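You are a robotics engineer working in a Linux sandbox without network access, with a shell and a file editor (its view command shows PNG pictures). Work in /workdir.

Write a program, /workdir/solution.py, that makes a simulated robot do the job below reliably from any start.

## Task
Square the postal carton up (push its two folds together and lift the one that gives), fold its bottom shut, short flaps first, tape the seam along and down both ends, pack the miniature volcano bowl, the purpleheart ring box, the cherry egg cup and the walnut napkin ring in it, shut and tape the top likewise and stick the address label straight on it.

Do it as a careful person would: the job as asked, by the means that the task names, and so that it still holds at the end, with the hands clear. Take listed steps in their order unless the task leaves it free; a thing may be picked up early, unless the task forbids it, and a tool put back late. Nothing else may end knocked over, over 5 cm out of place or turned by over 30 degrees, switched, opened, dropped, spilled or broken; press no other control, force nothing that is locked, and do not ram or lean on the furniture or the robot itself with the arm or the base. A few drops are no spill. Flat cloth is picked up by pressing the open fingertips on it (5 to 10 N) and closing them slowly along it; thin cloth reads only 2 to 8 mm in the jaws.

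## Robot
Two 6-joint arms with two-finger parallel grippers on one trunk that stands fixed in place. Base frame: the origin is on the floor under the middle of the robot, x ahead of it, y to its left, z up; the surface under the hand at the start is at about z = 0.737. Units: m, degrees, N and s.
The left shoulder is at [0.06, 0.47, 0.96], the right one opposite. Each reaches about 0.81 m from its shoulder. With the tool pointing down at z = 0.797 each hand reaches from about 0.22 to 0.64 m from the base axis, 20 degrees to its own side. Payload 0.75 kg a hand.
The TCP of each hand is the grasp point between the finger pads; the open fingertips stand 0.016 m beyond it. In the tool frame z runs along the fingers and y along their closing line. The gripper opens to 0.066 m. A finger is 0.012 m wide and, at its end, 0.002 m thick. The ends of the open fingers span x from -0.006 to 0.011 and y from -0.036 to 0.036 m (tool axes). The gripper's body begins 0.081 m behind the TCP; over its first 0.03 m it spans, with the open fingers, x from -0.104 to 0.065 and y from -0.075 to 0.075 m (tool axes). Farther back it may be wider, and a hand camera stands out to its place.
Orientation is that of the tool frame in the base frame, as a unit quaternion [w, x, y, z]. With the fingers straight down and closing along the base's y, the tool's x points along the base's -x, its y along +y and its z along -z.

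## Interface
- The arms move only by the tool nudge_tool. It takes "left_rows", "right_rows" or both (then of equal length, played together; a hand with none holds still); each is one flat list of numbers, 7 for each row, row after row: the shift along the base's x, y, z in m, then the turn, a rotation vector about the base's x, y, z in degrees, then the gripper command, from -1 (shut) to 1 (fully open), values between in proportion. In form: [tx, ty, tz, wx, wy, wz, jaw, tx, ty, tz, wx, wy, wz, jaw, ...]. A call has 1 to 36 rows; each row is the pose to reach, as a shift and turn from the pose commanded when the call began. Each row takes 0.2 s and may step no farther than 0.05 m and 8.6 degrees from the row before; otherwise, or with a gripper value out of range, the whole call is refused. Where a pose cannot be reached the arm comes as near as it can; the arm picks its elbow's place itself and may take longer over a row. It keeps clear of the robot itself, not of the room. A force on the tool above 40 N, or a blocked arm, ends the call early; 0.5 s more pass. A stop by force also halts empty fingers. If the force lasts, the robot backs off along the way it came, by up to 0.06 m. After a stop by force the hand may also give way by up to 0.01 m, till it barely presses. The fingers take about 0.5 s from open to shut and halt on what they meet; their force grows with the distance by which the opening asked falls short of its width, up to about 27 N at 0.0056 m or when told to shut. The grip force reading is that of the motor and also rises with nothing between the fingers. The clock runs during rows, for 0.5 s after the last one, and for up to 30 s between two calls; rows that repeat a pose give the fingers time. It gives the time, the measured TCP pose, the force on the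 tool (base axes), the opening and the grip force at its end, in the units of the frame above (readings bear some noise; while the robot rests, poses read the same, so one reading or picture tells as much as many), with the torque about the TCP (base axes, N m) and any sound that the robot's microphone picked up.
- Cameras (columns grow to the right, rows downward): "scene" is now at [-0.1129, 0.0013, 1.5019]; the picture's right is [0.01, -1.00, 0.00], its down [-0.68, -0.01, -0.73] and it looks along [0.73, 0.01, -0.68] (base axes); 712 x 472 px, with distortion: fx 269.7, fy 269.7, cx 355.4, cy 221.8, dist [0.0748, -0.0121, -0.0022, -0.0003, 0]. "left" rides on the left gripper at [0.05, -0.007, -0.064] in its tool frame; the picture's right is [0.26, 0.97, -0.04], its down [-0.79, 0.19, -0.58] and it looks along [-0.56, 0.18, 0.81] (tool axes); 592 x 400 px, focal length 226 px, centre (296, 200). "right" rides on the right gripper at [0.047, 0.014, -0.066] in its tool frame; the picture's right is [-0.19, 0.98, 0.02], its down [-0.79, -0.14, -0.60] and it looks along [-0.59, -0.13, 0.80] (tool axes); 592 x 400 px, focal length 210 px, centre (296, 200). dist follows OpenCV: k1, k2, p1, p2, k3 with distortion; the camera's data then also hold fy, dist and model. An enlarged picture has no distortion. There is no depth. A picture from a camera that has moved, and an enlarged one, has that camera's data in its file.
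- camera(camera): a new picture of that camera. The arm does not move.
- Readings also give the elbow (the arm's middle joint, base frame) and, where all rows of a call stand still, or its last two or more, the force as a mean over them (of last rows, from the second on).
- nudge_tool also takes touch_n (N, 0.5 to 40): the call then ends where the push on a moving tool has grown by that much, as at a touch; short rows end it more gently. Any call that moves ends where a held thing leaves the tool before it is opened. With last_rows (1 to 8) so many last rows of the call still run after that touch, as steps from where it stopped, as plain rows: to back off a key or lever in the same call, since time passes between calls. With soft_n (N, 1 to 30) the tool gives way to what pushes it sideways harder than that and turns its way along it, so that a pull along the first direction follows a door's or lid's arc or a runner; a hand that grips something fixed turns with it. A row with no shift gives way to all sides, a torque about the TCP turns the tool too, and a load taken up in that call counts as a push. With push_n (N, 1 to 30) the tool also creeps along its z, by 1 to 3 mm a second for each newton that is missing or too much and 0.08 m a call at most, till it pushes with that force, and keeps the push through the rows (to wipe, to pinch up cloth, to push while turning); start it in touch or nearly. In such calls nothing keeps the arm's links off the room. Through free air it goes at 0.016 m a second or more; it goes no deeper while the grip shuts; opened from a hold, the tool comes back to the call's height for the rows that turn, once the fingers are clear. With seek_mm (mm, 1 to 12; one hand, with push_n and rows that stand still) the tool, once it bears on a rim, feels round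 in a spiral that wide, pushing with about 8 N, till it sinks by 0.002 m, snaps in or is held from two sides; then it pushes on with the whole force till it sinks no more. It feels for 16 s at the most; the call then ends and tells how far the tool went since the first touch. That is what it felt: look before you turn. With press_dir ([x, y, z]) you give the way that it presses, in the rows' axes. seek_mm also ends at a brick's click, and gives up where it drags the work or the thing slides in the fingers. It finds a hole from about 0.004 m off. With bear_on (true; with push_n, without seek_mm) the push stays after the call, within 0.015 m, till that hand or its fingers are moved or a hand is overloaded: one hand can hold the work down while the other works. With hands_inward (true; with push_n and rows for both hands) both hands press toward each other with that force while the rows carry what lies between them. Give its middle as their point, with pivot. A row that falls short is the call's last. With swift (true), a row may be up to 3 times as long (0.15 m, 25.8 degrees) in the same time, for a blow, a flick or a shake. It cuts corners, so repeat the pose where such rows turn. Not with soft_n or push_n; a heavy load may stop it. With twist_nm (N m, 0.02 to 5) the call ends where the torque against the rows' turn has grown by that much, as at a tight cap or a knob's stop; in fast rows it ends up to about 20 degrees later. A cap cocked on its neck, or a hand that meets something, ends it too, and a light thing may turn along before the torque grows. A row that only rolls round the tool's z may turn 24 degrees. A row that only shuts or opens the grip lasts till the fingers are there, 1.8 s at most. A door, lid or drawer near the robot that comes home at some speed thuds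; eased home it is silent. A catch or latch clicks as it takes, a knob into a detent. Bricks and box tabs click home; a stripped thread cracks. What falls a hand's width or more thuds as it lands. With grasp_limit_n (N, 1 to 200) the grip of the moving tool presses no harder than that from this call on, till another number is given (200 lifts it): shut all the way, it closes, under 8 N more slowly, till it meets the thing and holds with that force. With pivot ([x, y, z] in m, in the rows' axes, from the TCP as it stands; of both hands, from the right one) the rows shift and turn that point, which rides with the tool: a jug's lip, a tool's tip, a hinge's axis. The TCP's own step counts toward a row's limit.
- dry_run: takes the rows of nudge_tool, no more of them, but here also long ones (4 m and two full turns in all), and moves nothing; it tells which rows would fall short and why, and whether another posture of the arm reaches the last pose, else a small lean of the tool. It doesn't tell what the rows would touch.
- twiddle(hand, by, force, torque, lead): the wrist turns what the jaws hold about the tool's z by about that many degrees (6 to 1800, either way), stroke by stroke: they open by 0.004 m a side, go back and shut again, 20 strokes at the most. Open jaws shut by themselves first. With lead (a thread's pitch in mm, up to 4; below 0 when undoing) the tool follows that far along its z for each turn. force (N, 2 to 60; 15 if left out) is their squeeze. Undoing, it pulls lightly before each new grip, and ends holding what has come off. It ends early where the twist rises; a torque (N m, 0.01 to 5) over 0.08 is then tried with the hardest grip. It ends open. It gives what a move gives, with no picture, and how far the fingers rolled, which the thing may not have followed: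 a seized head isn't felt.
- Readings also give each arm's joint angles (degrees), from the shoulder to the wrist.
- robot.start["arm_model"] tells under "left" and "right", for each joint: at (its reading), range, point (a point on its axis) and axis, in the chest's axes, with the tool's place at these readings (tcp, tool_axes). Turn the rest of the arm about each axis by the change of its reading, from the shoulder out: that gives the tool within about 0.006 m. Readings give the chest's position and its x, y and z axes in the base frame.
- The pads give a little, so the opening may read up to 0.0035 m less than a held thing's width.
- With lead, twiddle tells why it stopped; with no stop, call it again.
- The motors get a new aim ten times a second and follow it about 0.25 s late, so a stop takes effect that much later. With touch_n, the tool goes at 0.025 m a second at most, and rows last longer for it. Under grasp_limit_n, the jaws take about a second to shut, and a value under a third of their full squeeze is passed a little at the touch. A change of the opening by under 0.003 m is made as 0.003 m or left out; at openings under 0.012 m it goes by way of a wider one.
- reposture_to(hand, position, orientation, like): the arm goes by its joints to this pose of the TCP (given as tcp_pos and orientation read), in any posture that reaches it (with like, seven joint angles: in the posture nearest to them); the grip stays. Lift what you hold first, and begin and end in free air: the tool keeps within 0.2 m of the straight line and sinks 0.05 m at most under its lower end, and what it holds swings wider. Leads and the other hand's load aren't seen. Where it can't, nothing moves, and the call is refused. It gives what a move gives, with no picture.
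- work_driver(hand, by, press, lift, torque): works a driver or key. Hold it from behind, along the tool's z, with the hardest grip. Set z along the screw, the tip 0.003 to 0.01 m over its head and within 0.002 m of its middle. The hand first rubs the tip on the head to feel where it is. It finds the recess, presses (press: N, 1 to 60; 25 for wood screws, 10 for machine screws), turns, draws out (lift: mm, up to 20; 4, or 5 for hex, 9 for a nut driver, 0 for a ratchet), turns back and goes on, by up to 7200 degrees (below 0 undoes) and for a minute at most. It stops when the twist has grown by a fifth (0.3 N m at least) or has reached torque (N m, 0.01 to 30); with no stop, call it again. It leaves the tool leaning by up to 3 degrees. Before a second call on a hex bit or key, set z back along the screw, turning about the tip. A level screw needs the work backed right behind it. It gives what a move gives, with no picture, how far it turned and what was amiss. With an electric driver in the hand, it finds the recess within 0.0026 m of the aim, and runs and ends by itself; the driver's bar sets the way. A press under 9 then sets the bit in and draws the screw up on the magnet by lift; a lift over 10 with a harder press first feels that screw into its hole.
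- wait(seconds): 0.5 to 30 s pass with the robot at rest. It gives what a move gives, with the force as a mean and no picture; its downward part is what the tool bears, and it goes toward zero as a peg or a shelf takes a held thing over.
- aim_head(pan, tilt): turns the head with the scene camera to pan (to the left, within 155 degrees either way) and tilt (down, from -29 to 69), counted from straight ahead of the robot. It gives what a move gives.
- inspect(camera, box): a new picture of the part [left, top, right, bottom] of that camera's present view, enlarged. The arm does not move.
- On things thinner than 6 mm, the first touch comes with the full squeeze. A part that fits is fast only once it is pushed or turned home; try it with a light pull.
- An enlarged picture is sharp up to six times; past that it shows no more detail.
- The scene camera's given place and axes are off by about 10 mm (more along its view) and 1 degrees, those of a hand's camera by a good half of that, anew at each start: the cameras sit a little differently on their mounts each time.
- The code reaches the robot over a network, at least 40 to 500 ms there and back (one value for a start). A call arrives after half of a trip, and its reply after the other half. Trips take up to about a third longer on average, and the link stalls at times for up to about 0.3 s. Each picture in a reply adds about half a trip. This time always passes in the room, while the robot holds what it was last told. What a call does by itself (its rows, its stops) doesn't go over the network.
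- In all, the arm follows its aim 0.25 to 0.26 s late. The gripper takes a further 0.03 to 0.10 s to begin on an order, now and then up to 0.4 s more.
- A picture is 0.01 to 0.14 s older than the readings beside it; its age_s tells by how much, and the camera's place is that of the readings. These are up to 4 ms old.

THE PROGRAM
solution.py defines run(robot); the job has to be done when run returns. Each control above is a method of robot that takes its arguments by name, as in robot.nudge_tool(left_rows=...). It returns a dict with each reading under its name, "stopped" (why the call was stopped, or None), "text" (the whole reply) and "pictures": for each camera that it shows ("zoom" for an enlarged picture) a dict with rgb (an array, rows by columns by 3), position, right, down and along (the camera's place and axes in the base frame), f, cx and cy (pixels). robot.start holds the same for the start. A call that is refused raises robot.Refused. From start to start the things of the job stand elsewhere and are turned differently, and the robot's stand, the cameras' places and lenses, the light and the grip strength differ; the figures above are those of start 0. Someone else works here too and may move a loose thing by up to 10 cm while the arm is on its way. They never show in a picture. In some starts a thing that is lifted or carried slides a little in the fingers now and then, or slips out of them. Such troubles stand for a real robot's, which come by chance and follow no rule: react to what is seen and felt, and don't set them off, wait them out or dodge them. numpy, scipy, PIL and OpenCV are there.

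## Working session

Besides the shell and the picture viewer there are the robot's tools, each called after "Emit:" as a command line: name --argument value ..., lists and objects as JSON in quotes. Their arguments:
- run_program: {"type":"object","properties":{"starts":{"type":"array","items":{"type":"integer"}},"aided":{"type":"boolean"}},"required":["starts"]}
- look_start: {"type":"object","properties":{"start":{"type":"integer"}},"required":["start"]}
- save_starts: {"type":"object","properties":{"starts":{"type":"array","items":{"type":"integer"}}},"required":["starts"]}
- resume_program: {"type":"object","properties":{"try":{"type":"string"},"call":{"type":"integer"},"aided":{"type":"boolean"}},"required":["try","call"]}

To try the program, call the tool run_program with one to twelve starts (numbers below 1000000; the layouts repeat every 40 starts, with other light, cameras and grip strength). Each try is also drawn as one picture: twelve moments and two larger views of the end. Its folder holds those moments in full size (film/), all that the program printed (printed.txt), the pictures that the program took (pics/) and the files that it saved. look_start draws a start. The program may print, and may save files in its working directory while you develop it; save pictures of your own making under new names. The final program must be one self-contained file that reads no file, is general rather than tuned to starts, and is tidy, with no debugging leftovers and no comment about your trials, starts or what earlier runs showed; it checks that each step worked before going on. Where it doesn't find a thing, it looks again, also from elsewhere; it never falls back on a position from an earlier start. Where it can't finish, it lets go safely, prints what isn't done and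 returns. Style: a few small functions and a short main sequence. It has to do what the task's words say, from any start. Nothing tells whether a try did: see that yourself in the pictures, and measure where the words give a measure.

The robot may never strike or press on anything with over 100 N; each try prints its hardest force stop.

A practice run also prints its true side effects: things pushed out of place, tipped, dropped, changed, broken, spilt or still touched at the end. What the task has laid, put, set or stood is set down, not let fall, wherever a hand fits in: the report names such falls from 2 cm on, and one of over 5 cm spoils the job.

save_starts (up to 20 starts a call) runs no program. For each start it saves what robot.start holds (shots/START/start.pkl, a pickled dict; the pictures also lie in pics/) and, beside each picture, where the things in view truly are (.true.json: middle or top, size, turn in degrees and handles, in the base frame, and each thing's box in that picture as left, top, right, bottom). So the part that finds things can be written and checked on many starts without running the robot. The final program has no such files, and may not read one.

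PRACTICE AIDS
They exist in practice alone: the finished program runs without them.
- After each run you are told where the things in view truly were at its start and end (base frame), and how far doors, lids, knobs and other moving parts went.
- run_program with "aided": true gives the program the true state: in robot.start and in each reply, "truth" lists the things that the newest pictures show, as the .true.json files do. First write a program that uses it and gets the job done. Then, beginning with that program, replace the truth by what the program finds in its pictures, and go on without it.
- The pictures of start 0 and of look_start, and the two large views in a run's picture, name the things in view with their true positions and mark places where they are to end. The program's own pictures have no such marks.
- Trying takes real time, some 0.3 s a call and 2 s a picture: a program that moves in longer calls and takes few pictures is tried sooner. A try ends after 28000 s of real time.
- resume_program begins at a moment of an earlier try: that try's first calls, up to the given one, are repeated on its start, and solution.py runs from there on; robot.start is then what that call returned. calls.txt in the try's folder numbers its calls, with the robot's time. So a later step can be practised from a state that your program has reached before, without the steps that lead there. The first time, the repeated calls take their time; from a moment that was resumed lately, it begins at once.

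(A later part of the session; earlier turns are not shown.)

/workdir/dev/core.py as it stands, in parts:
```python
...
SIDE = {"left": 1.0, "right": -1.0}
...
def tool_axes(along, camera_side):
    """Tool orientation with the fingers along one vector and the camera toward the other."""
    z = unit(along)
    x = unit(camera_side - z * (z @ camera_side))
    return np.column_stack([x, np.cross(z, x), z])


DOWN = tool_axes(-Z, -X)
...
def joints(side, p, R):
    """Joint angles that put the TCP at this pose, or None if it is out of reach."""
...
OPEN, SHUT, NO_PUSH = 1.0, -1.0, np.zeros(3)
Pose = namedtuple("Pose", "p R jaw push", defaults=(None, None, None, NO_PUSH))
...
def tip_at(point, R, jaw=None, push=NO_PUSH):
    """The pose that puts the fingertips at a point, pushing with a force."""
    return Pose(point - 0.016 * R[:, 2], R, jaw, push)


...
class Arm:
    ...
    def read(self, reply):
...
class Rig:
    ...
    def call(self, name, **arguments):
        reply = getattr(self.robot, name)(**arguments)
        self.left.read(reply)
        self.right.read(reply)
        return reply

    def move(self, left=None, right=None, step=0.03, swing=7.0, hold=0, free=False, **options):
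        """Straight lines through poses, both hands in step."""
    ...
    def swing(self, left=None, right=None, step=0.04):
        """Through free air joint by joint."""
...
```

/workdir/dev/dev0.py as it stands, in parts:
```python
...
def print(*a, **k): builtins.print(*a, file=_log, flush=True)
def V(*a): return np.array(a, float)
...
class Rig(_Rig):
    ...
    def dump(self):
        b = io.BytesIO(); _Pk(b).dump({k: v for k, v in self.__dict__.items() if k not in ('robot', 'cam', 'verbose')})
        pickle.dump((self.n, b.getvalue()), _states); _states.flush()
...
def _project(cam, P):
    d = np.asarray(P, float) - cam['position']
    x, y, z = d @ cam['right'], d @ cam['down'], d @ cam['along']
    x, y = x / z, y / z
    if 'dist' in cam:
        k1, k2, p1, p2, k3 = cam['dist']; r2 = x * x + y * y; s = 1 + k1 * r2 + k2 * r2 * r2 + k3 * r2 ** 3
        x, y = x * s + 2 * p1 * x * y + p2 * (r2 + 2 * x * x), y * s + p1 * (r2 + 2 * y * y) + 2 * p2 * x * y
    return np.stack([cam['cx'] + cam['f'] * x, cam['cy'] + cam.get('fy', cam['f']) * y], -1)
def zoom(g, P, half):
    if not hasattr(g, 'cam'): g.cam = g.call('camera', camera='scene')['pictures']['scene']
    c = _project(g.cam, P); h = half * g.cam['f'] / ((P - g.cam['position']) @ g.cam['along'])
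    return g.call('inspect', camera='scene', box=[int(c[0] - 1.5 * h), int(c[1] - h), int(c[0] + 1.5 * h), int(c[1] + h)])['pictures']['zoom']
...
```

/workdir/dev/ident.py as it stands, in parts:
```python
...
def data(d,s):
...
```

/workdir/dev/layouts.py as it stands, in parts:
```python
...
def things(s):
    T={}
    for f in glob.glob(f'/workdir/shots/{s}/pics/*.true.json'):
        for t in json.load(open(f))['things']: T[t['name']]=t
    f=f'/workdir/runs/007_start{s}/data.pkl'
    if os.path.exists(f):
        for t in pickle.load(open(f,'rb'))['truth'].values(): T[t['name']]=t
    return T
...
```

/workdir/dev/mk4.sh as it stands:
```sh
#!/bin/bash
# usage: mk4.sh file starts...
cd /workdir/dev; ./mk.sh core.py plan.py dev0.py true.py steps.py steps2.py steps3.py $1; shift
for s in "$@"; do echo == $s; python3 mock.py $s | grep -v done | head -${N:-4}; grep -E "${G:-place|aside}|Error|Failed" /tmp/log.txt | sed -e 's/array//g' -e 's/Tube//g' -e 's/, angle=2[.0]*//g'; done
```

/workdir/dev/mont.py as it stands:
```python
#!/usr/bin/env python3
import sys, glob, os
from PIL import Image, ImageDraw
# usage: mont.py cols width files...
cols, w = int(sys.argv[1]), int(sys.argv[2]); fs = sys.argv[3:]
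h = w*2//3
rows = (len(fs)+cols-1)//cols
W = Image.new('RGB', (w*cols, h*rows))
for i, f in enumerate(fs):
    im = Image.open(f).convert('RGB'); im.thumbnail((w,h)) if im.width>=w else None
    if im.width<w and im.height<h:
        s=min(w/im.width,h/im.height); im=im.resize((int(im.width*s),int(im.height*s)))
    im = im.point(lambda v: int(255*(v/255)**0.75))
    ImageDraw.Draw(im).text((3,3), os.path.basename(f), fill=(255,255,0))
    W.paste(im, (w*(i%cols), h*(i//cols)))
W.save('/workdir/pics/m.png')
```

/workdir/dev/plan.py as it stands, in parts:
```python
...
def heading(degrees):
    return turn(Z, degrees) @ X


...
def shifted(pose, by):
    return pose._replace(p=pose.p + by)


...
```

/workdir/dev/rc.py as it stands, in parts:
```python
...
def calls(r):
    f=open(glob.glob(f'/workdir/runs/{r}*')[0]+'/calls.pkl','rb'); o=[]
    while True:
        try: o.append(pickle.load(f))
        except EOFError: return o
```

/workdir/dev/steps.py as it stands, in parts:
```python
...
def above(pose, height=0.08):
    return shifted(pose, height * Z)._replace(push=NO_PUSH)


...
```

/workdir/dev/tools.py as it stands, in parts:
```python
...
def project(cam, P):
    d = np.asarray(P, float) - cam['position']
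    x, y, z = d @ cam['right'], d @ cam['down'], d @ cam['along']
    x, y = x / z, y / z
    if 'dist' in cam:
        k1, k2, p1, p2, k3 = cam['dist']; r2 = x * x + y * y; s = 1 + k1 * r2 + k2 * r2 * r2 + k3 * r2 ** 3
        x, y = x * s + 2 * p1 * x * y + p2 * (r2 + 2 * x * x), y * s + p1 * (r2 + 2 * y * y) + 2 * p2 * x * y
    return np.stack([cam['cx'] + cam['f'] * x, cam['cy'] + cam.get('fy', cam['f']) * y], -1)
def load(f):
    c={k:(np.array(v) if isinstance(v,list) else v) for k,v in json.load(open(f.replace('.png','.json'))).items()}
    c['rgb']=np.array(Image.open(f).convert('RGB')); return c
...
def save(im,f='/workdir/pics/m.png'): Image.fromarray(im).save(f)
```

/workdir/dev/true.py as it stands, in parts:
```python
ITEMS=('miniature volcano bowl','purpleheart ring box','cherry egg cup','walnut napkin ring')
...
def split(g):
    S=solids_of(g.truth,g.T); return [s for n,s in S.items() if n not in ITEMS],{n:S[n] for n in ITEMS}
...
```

View /workdir/pics/m.png

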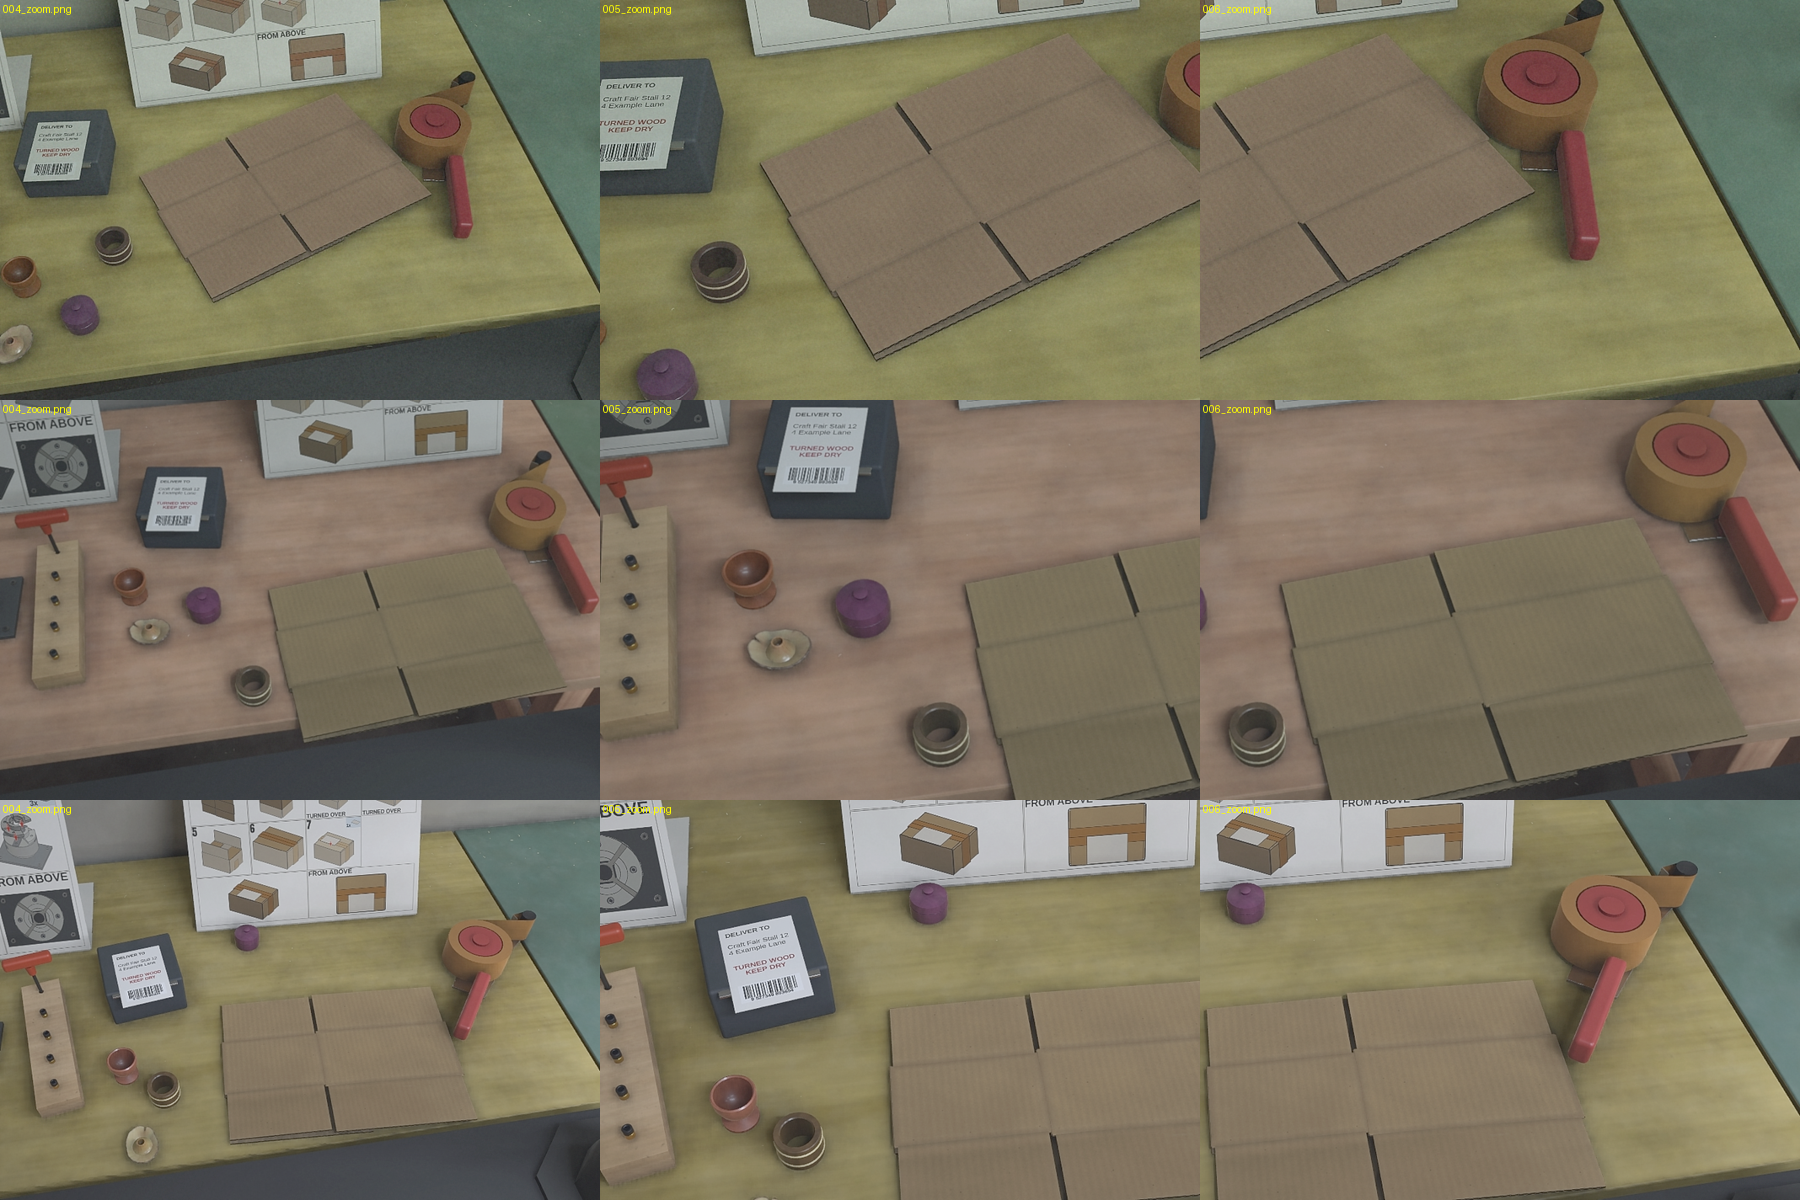

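```bash
cd /workdir && ls runs/060_start23/pics/*zoom.png | xargs -n1 basename | tr '\n' ' '; echo; ls runs/077_start23/pics/*zoom.png | xargs -n1 basename | cut -d_ -f1| tr '\n' ' '; echo; ls runs/074_start23/pics/*zoom.png | xargs -n1 basename | cut -d_ -f1| tr '\n' ' '; python3 - <<'E'
import sys; sys.path.insert(0,'dev')
from layouts import things
import numpy as np, collections
D=collections.defaultdict(list)
for s in range(30):
    for n,t in things(s).items():
        if 'size' in t: D[n].append(t['size'])
for n,v in D.items():
    v=np.array(v); 
    if len(v)>5: print(n,len(v),v.min(0),v.max(0))
E
```

```text
007_zoom.png 014_zoom.png 038_zoom.png 040_zoom.png 045_zoom.png 049_zoom.png 055_zoom.png 057_zoom.png 060_zoom.png 063_zoom.png 069_zoom.png 073_zoom.png 075_zoom.png 
220 225 227 230 241 250 252 255 266 274 276 279 290 298 300 303 314 322 325 328 332 338 341 347 349 354 365 368 370 372 374 376 378 380 383 385 387 389 391 393 395 399 401 403 405 408 410 412 415 417 419 421 423 425 428 436 441 444 448 450 452 454 456 458 460 462 464 466 470 473 475 478 481 
198 200 205 208 213 215 222 224 226 233 240 253 264 275 285 296 307 318 328 339 350 postal carton 26 [0.21  0.101 0.004] [0.21  0.101 0.004]
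miniature volcano bowl 30 [0.051 0.038 0.02 ] [0.06  0.045 0.023]
postal carton inside 30 [0.198 0.138] [0.198 0.138]
purpleheart ring box 30 [0.043 0.043 0.038] [0.05  0.05  0.044]
cherry egg cup 30 [0.042 0.041 0.037] [0.049 0.047 0.043]
walnut napkin ring 30 [0.044 0.044 0.031] [0.052 0.052 0.034]
address label 30 [0.076 0.114 0.   ] [0.076 0.114 0.   ]
jaw screw 28 [0.01  0.01  0.018] [0.01  0.01  0.018]
screw rack 25 [0.06  0.24  0.037] [0.06  0.24  0.037]
red hex key 27 [0.072 0.016 0.106] [0.072 0.016 0.106]
dovetail jaw 12 [0.035 0.064 0.027] [0.035 0.064 0.027]
label feeder 13 [0.12  0.118 0.075] [0.12  0.118 0.075]
red tape gun 9 [0.307 0.125 0.058] [0.307 0.125 0.058]
```

```bash
cd /workdir && python3 dev/mont.py 4 450 runs/060_start23/pics/0{38,40,49,55}_zoom.png runs/077_start23/pics/{227,322,341,354,368,380,399,423}_zoom.png
```

```text
(no output)
```

View /workdir/pics/m.png

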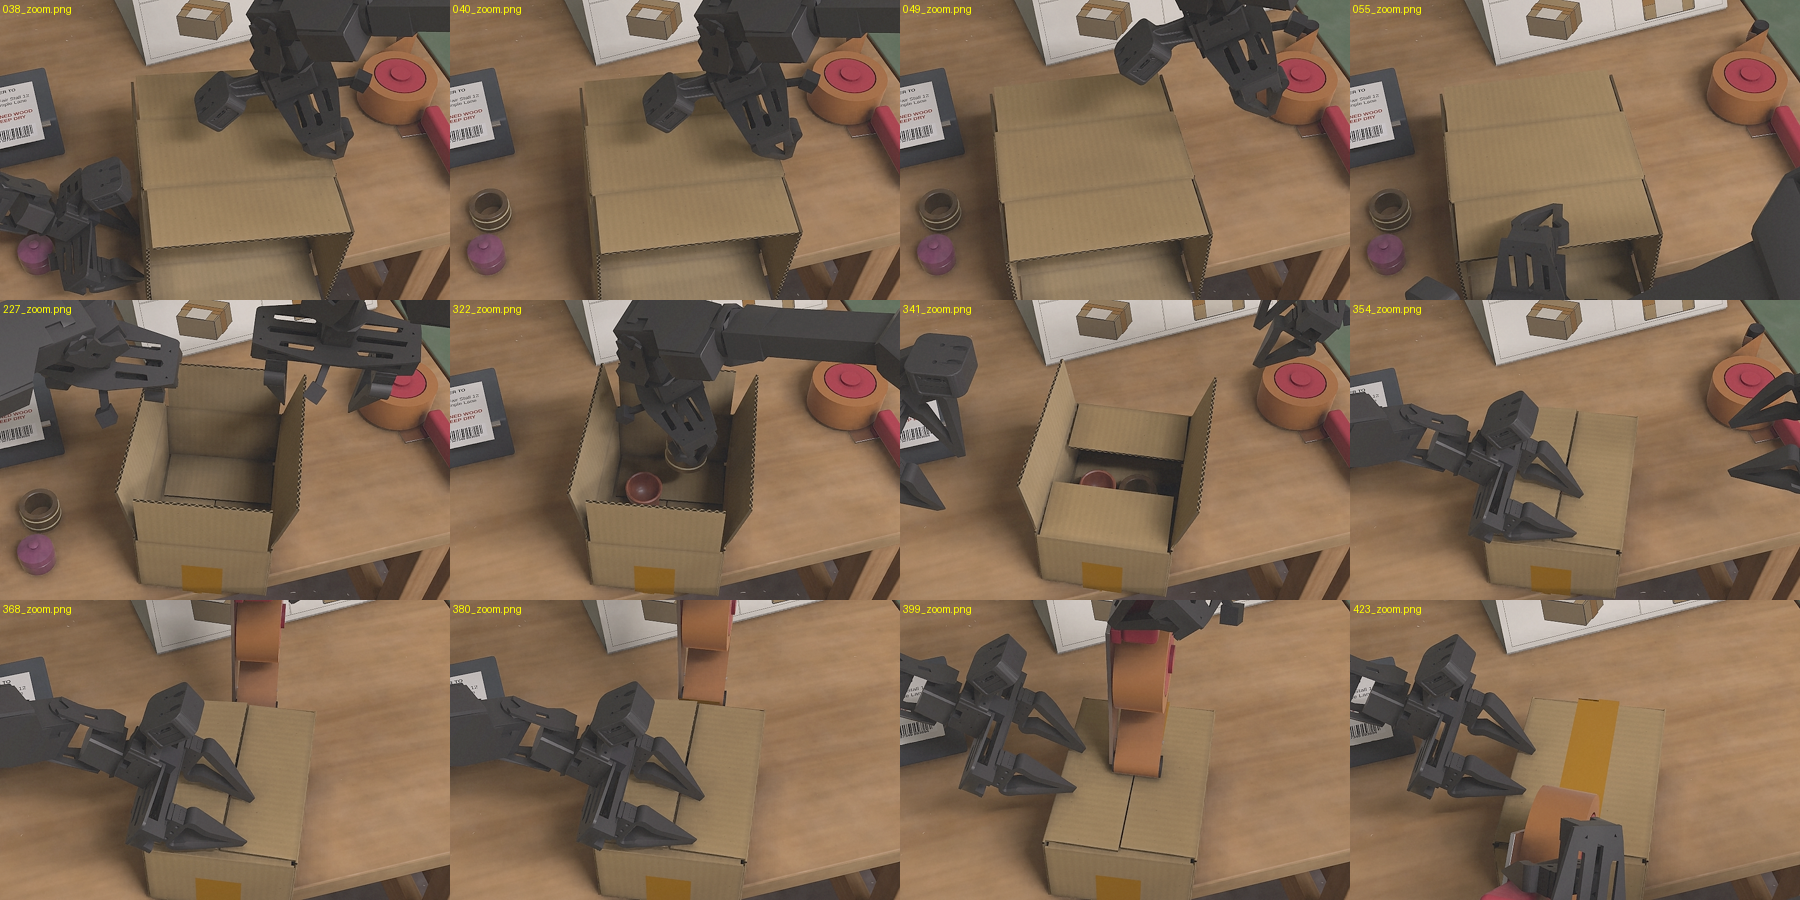

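```bash
cd /workdir && grep -E "held|miss|roller" runs/077_start23/log.txt | cut -c1-150; grep -h "^held" runs/0{6,7}*/log.txt
```

```text
  ! 287 ['stopped in row 11 (left hand): the held thing left the tool; the commanded pose is now the measured one']
held 141 36 137 -4 -1 -2
319 roller -146 1 -50 ang -9 0 0 box 392 -120 -19 90 85    miss -13 1 10 lag -5 -2 4 fix 13 -1 -10
321 roller -131 1 -64 ang -8 0 1 box 392 -120 -19 90 85    miss 2 1 -4 lag -3 -2 -1 fix 11 -2 -5
323 roller -132 -0 -58 ang -8 0 1 box 392 -120 -19 90 85    miss 1 -0 2 lag -1 -3 1 fix 10 -1 -7
325 roller -120 -3 -63 ang -8 4 1 box 391 -120 -19 90 85    miss 1 -3 -3 lag 7 -4 -1 fix 17 2 -4
327 roller -121 -0 -39 ang -10 3 0 box 390 -120 -19 90 85    miss 0 -0 3 lag 6 -5 2 fix 21 2 -6
329 roller -119 0 -22 ang -11 3 0 box 390 -120 -19 90 85    miss 2 0 2 lag 4 -4 3 fix 24 1 -7
331 roller -120 2 -6 ang -11 3 0 box 390 -120 -19 90 85    miss 1 2 0 lag 1 -4 3 fix 25 0 -8
334 roller -93 0 22 ang -11 1 1 box 391 -120 -19 90 85    miss 7 0 -2 lag -4 -3 1 fix 19 -0 -5
336 roller -99 -0 28 ang -11 1 1 box 391 -120 -19 90 85    miss 1 -0 4 lag -2 -3 5 fix 18 0 -9
338 roller -103 -1 12 ang -11 1 0 box 391 -120 -19 90 90    miss -3 -1 0 lag -6 -5 5 fix 20 1 -4
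340 roller -64 -2 13 ang -7 3 1 box 391 -120 -19 90 90    miss 11 -2 1 lag 11 -6 2 fix 13 3 -3
342 roller -45 -1 14 ang -7 3 1 box 391 -120 -19 90 90    miss 5 -1 2 lag 11 -5 0 fix 9 3 -3
344 roller -25 -1 13 ang -7 3 0 box 391 -120 -19 90 90    miss -0 -1 1 lag 10 -5 -0 fix 10 4 -3
346 roller 3 -0 13 ang -7 2 0 box 391 -120 -19 90 90    miss 3 -0 1 lag 10 -5 -0 fix 8 4 -3
349 roller -2 0 13 ang -8 2 0 box 391 -120 -19 90 90    miss -2 0 1 lag 9 -5 -0 fix 9 4 -4
351 roller 38 -3 12 ang -9 4 -0 box 391 -120 -19 90 90    miss 4 -3 0 lag 12 -6 -1 fix 6 6 -4
353 roller 72 -0 13 ang -9 4 -0 box 391 -120 -19 90 90    miss 4 -0 1 lag 12 -5 -0 fix 3 6 -4
355 roller 105 0 13 ang -9 4 -0 box 391 -120 -19 90 90    miss 3 0 1 lag 13 -4 0 fix 1 6 -4
358 roller 134 22 -15 ang -63 -1 2 box 391 -120 -19 90 90    miss 1 22 -5 lag -3 1 3 fix 1 -16 1
360 roller 135 -1 -10 ang -63 -1 2 box 391 -120 -19 90 90    miss 2 -1 -0 lag -1 0 3 fix -1 -14 1
362 roller 121 6 -19 ang -61 -0 3 box 391 -120 -19 90 90    miss 0 6 -9 lag -11 4 10 fix -13 -21 11
365 roller 122 -0 -16 ang -59 0 2 box 394 -121 -19 90 90    miss 1 -0 -6 lag -4 3 6 fix -17 -21 17
367 roller 122 -0 -30 ang -57 1 -0 box 394 -121 -19 90 90    miss 1 -0 -4 lag 2 2 2 fix -15 -21 19
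369 roller 121 1 -44 ang -58 2 -0 box 394 -121 -19 90 90    miss 0 1 -1 lag 0 3 2 fix -15 -21 20
371 roller 122 1 -60 ang -58 1 -0 box 394 -121 -19 90 90    miss 1 1 -0 lag -0 3 3 fix -15 -22 20
373 roller 124 0 -55 ang -40 4 1 box 394 -121 -19 90 90    miss 3 0 5 lag -7 4 2 fix -20 -22 17
375 roller 129 -0 -52 ang -32 7 1 box 394 -121 -19 90 90    miss 8 -0 8 lag -1 0 4 fix -21 -22 11
377 roller 134 -2 -49 ang -25 8 2 box 394 -121 -19 90 90    miss 13 -2 11 lag 3 -7 8 fix -19 -20 3
held 190 32 34 -2 35 -1
held 144 36 134 -5 -0 -3
held 144 35 135 -4 -1 -3
held 144 35 135 -4 -1 -3
held 144 35 135 -4 -1 -3
held 144 35 135 -4 -1 -3
held 144 35 135 -4 -1 -3
held 144 35 135 -4 -1 -3
held 141 37 138 -4 -1 -2
held 141 36 137 -4 -1 -2
```

```bash
cd /workdir && python3 dev/mont.py 3 600 runs/077_start23/pics/{365,372,389,408,415,425}_zoom.png
```

```text
(no output)
```

View /workdir/pics/m.png

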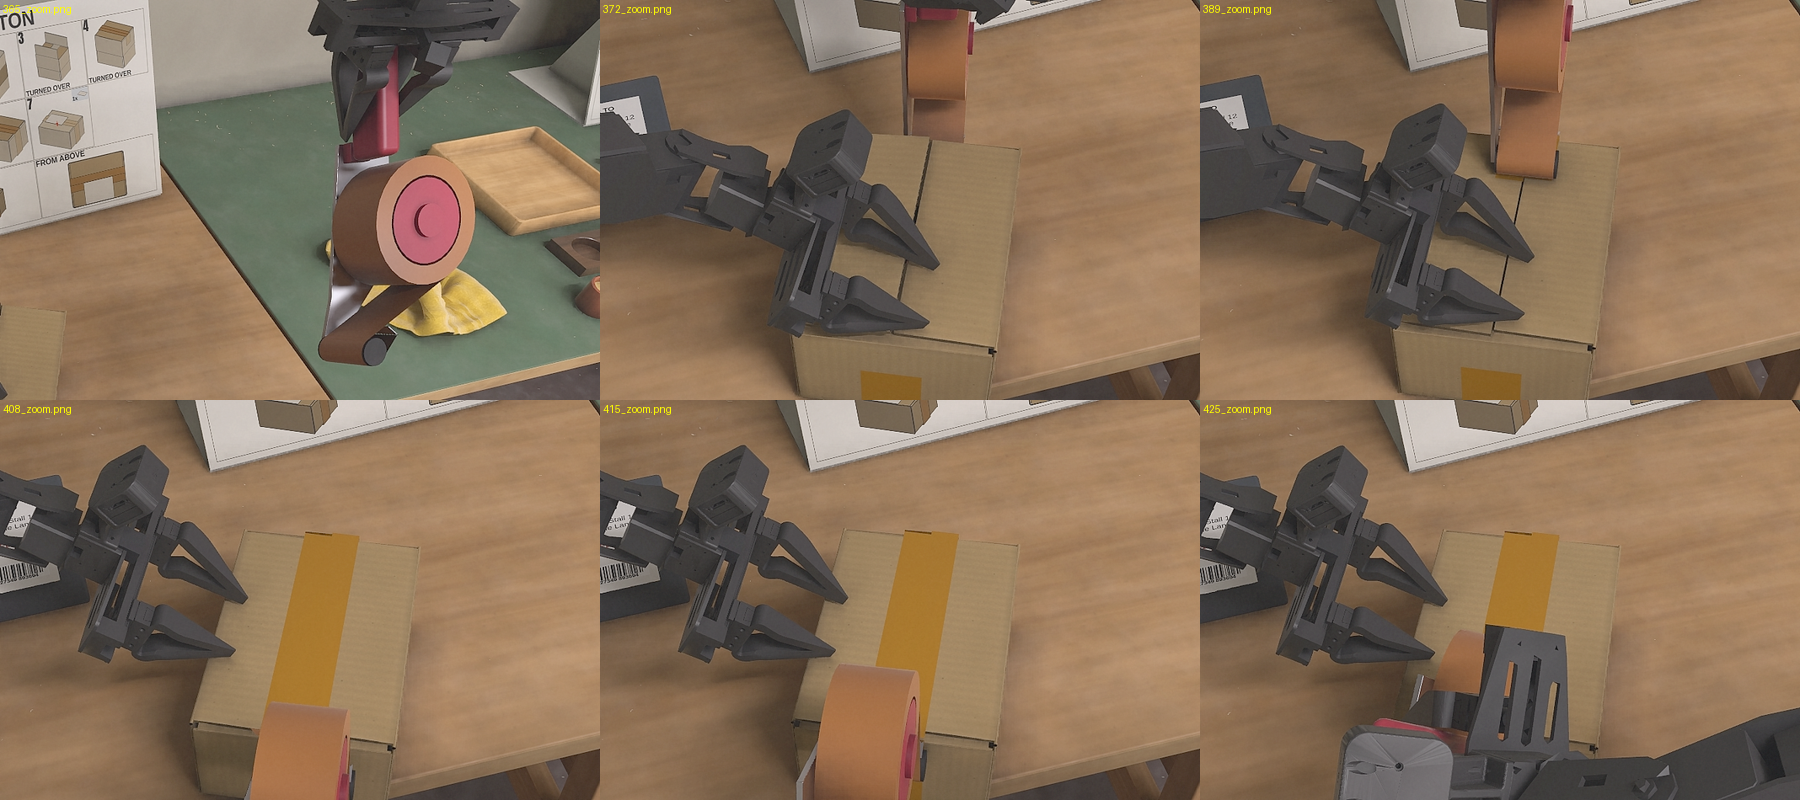

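```bash
cd /workdir && python3 - <<'E'
import sys; sys.path.insert(0,'dev')
from layouts import things
from tools import *
import pickle
I=('miniature volcano bowl','purpleheart ring box','cherry egg cup','walnut napkin ring')
print([(s,n,things(s)[n].get('tilt')) for s in range(30) for n in I if things(s)[n].get('tilt',0)>2])
print(things(1)[I[0]])
print(sorted({n for s in range(30) for n in things(s) if 'postal' not in n}))
rows=[]
for n in I:
    row=[]
    for s in (1,2,3,4,5,6,7,8,11,13,15,18):
        t=things(s)[n]; best=None
        for f in ('005','004'):
            c=load(f'runs/007_start{s}/pics/{f}_zoom.png'); u=project(c,t['centre']); h=.055*c['f']/((t['centre']-c['position'])@c['along'])
            if h*.6<u[0]<712-h*.6 and h*.6<u[1]<475-h*.6: break
        M=np.array([[75/h,0,75-75/h*u[0]],[0,75/h,75-75/h*u[1]]]); row.append(cv2.warpAffine(c['rgb'],M,(150,150),flags=cv2.INTER_CUBIC))
    rows.append(np.hstack(row))
save(np.vstack(rows))
E
```

```text
[]
{'name': 'miniature volcano bowl', 'centre': [0.301, 0.241, 0.752], 'size': [0.057, 0.043, 0.02], 'yaw': -43.0, 'tilt': 0, 'foot_top_z': [0.742, 0.762], 'n': 39}
['address label', 'carton leaflet', 'cherry egg cup', 'chuck jaws leaflet', 'dovetail jaw', 'duster', 'jaw screw', 'label feeder', 'miniature volcano bowl', 'purpleheart ring box', 'red hex key', 'red tape gun', 'screw rack', 'walnut napkin ring']
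```

View /workdir/pics/m.png

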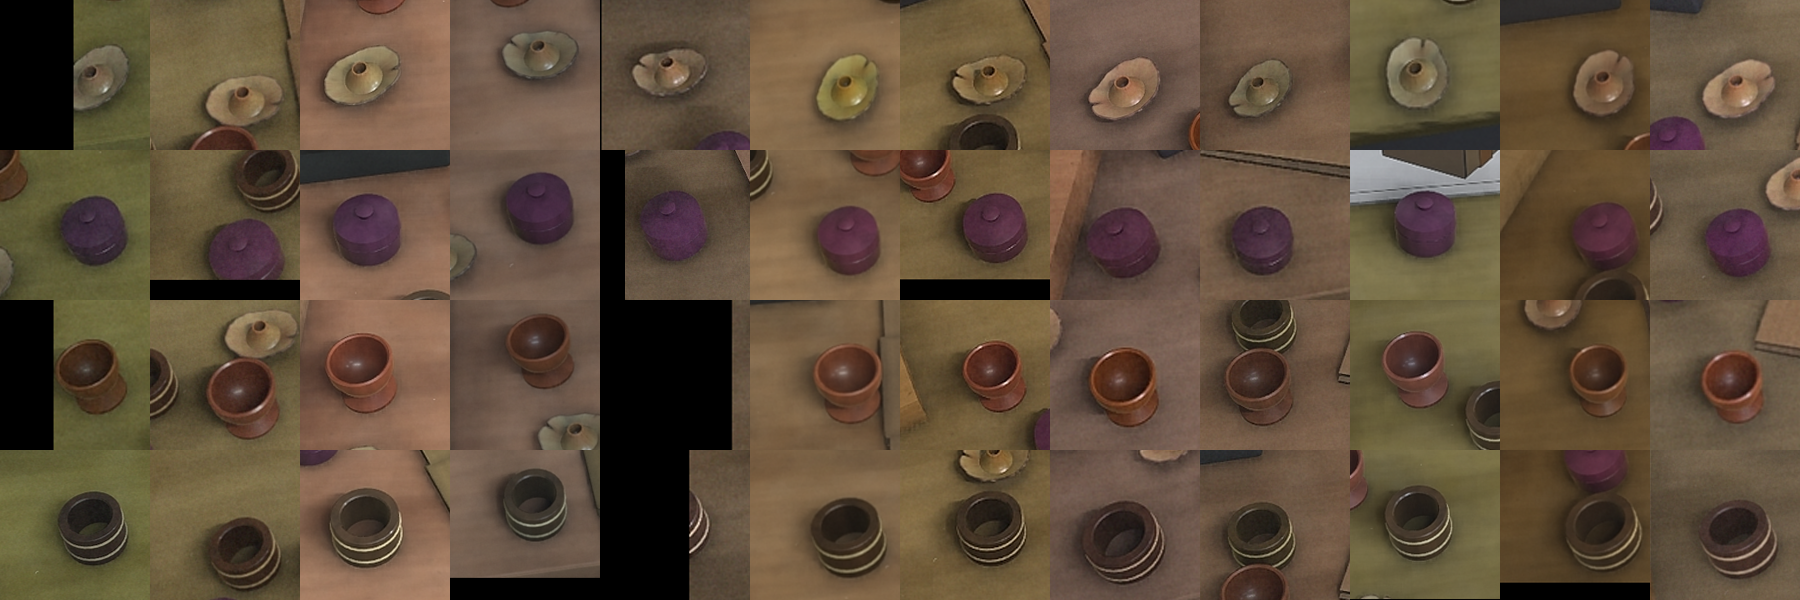

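```bash
cd /workdir && cat > dev/data.py <<'E'
import pickle,glob,os,sys,numpy as np
from tools import load
def shots(run):
    """{picture number: (picture, truth dict, last readings, call number)}"""
    d=f'/workdir/runs/{run}'; f=open(d+'/calls.pkl','rb'); last=pickle.load(open(d+'/start.pkl','rb')); out=[]
    n=pickle.load(open(d+'/states.pkl','rb'))[0]
    while True:
        try: name,kw,r=pickle.load(f)
        except EOFError: break
        last=dict(last,**r); n+=1
        if name=='inspect':
            t=r.get('truth') or []; t=t['things'] if isinstance(t,dict) else t
            out.append(({x['name'].replace('postal carton ','').replace('red tape','tape'):x for x in t},last,n))
    F=sorted(glob.glob(d+'/pics/*zoom.png'),key=lambda f:int(os.path.basename(f).split('_')[0]))
    assert len(F)==len(out),(len(F),len(out))
    return {int(os.path.basename(f).split('_')[0]):(f,*o) for f,o in zip(F,out)}
E
cd dev; python3 - <<'E'
from data import *
from tools import *
for run,k in (('077_start23',341),('060_start23',14),('060_start23',49)):
    f,t,r,n=shots(run)[k]; c=t['postal carton']; y=np.radians(c['yaw']); M=np.array([[np.cos(y),np.sin(y),0],[-np.sin(y),np.cos(y),0],[0,0,1]])
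    print(c)
    for n,x in t.items():
        if 'flap' in n or 'wall' in n: print('  ',n,np.round(M@(np.array(x['centre'])-c['centre'])*1000),x.get('size'),x['now'],x['box'])
E
python3 mont.py 2 900 ../runs/077_start23/pics/{341,349}_zoom.png
```

```text
{'name': 'postal carton', 'centre': [0.42, -0.053, 0.798], 'size': [0.21, 0.101, 0.004], 'yaw': -21.0, 'tilt': 90, 'foot_top_z': [0.748, 0.849], 'n': 294}Traceback (most recent call last):
  File "<stdin>", line 7, in <module>
KeyError: 'box'
```

View /workdir/pics/m.png

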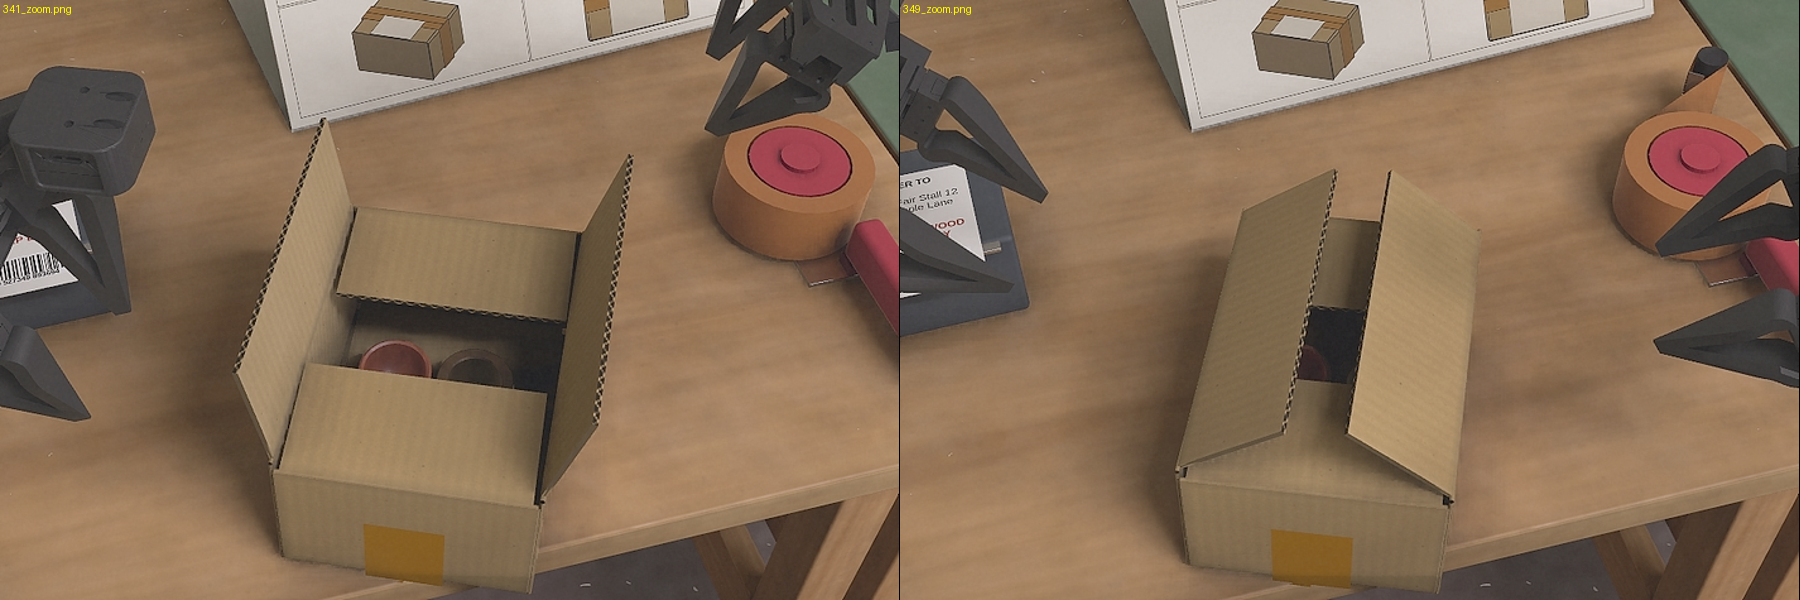

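```bash
cd /workdir/dev; python3 - <<'E'
from data import *
from tools import *
for run,k in (('077_start23',341),('077_start23',441),('060_start23',7)):
    f,t,r,n=shots(run)[k]; c=t['postal carton']; y=np.radians(c['yaw']); M=np.array([[np.cos(y),np.sin(y),0],[-np.sin(y),np.cos(y),0],[0,0,1]])
    print(c)
    for n,x in t.items():
        if 'flap' in n or 'wall' in n: print('  ',n,np.round(M@(np.array(x['centre'])-c['centre'])*1000),x.get('size'),x['now'])
E
```

```text
{'name': 'postal carton', 'centre': [0.42, -0.053, 0.798], 'size': [0.21, 0.101, 0.004], 'yaw': -21.0, 'tilt': 90, 'foot_top_z': [0.748, 0.849], 'n': 294}
   back top flap [   4. -163.   88.] None -15.6
   front top flap [-1.  7. 89.] None -10.7
   right top flap [ 70. -77.  47.] None 91.0
   left top flap [-67. -76.  49.] None 87.3
   back wall [   4. -154.    0.] None 91.7
   right wall [109. -76.   0.] None 88.3
   left wall [-105.  -77.    0.] None 88.3
   right bottom flap [ 70. -77. -46.] None 89.9
   left bottom flap [-67. -76. -46.] None 89.9
{'name': 'postal carton', 'centre': [0.416, -0.048, 0.798], 'size': [0.21, 0.101, 0.004], 'yaw': -19.0, 'tilt': 90, 'foot_top_z': [0.748, 0.849], 'n': 390}
   front top flap [  0. -38.  51.] None 90.3
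   left top flap [-66. -76.  47.] None 90.6
   back top flap [   5. -115.   51.] None 90.3
   right top flap [ 71. -77.  47.] None 90.9
   left wall [-105.  -76.    0.] None 88.2
   front bottom flap [  0. -38. -50.] None 90.0
   right wall [109. -77.   0.] None 88.2
   back wall [   5. -153.    0.] None 91.8
   left bottom flap [-66. -76. -46.] None 89.7
   right bottom flap [ 71. -77. -46.] None 89.7
{'name': 'postal carton', 'centre': [0.464, -0.086, 0.748], 'size': [0.21, 0.101, 0.004], 'yaw': -92.0, 'tilt': 0, 'foot_top_z': [0.746, 0.75], 'n': 6}
   back bottom flap [150. -89.   9.] None 0.0
   right bottom flap [180. -86.   2.] None -0.0
   back wall [150.  -1.   9.] None 178.0
   left bottom flap [-30. -84.   6.] None 0.0
   back top flap [151.  88.   9.] None 0.0
   left wall [-30.   1.   6.] None 2.0
```

```bash
cd /workdir/dev
cat > e9.py <<'E'

def frame_on(g,P,m=0):
    u=_project(g.cam,np.array(P)); return g.call('inspect',camera='scene',box=[int(v) for v in (*np.maximum(u.min(0)-m,0),*np.minimum(u.max(0)+m,(711,471)))])
def around(P,h): return P+h*np.array([X,-X,Y,-Y,Z,-Z])
def main(g):
    g.verbose=False; g.call('aim_head', pan=-10, tilt=52)
    LP,RP=Pose(V(.3,.45,1.0),DOWN,SHUT),Pose(V(.3,-.55,1.0),DOWN,SHUT)
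    g.swing(LP,RP); g.cam=g.call('camera',camera='scene')['pictures']['scene']
    frame_on(g,[(x,y,.74) for x in(.2,.74) for y in(-.2,.45)])
    frame_on(g,[(x,y,.74) for x in(.2,.74) for y in(-.45,.22)])
    frame_on(g,[(x,y,.74) for x in(.2,.78) for y in(-.68,-.15)])
    for a,park,P in ((g.left,LP,[(.30,.18,.88),(.42,-.02,.88),(.30,-.03,.88),(.28,.0,.98)]),(g.right,RP,[(.32,-.33,.88),(.42,-.18,.88),(.29,-.05,.88),(.27,-.15,.98)])):
        for p in P:
            pose=tip_at(V(*p),tool_axes(-Z,-SIDE[a.side]*Y),SHUT)
            g.swing(**{a.side:above(pose,.07)}); frame_on(g,around(V(*p),.06))
            g.move(**{a.side:pose},free=True); frame_on(g,around(V(*p),.06))
        if a is g.left: g.swing(LP)
    t=g.truth['postal carton']; g.T=t['foot_top_z'][0]; c=V(*t['centre'][:2],g.T)+.075*heading(t['yaw'])
    pose=tip_at(c+.04*Z,tool_axes(-Z,Y),SHUT); g.swing(right=above(pose,.07)); g.move(right=pose,free=True)
    out=[]
    for k in range(16):
        g.move(right=shifted(g.right.goal,-.003*Z)); out.append(f'{(g.right.goal.p[2]-.016-g.T)*1000:.0f}:{(g.right.tip[2]-g.T)*1000:.1f}/{g.right.force[2]:.0f}')
        if g.right.force[2]>9: break
    print(' '.join(out[6:])); frame_on(g,around(c,.06))
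    g.move(right=above(pose,.15)); frame_on(g,around(c,.06))
    g.swing(Pose(V(.5,.25,1.0),DOWN),Pose(V(.5,-.5,1.0),DOWN)); g.call('camera',camera='scene')
    g.swing(Pose(V(.5,.4,1.0),DOWN),Pose(V(.45,-.62,1.0),DOWN)); g.call('camera',camera='scene')
    g.swing(LP,RP); frame_on(g,around(c,.24))
    for n in (*ITEMS,'address label','tape gun'):
        if n in g.truth: frame_on(g,around(V(*g.truth[n]['centre']),.2 if 'gun' in n else .1))
    pickle.dump(g.truth,open('truth.pkl','wb'))
E
./mk4.sh e9.py 23 9
```

```text
== 23
Failed: a place is out of the left arm's reach
== 9
Failed: a place is out of the left arm's reach
```

```bash
cd /workdir/dev; cat /tmp/h.py | head -20; python3 - <<'E'
exec(open('core.py').read()+open('plan.py').read())
for side,P in (('left',[(.30,.18,.88),(.42,.07,.88),(.30,.0,.88),(.28,.03,.98)]),('right',[(.32,-.33,.88),(.42,-.18,.88),(.29,-.05,.88),(.27,-.15,.98)])):
    for p in P:
        for dz in(0,.07):
            pose=tip_at(np.array(p)+dz*Z,tool_axes(-Z,-SIDE[side]*Y)); q=joints(side,pose.p,pose.R); print(side,p,dz,None if q is None else q.round())
E
```

```text
exec(''.join(open(f'/workdir/dev/{f}.py').read() for f in('core','plan','steps','steps2','steps3')))
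np.set_printoptions(precision=3,suppress=True,linewidth=200)
def Q(side,P):
    q=joints(side,P.p,P.R); return 'X' if q is None else ' '.join('%d'%a for a in q[[0,1,3,4,5,6]])
left (0.3, 0.18, 0.88) 0 [ 50.  11.   0. 109.  -0.  61. 140.]
left (0.3, 0.18, 0.88) 0.07 [ 50.   6.   0. 101.  -0.  73. 140.]
left (0.42, 0.07, 0.88) 0 [ 48.  41.   0.  59.  -0.  80. 138.]
left (0.42, 0.07, 0.88) 0.07 [ 48.  40.   0.  47.  -0.  93. 138.]
left (0.3, 0.0, 0.88) 0 [ 63.  39.   0.  63.   0.  78. 153.]
left (0.3, 0.0, 0.88) 0.07 [ 63.  37.   0.  53.  -0.  90. 153.]
left (0.28, 0.03, 0.98) 0 [ 63.  28.   0.  63.  -0.  90. 153.]
left (0.28, 0.03, 0.98) 0.07 [ 63.  30.   0.  45.  -0. 105. 153.]
right (0.32, -0.33, 0.88) 0 [ 28.  -3.   0. 126.   0.  56. 118.]
right (0.32, -0.33, 0.88) 0.07 [ 28.  -9.   0. 118.   0.  71. 118.]
right (0.42, -0.18, 0.88) 0 [ 39.  25.   0.  86.   0.  69. 129.]
right (0.42, -0.18, 0.88) 0.07 [ 39.  22.   0.  78.   0.  80. 129.]
right (0.29, -0.05, 0.88) 0 [ 61.  28.   0.  81.   0.  71. 151.]
right (0.29, -0.05, 0.88) 0.07 [ 61.  25.   0.  73.   0.  82. 151.]
right (0.27, -0.15, 0.98) 0 [ 57.   5.   0.  95.   0.  79. 147.]
right (0.27, -0.15, 0.98) 0.07 [ 57.   4.   0.  83.   0.  92. 147.]
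```

```bash
cd /workdir/dev; sed -i 's/(.42,-.02,.88),(.30,-.03,.88),(.28,.0,.98)/(.42,.07,.88),(.30,0,.88),(.26,.06,.98)/' e9.py; ./mk4.sh e9.py 23 9
```

```text
== 23
== 9
```

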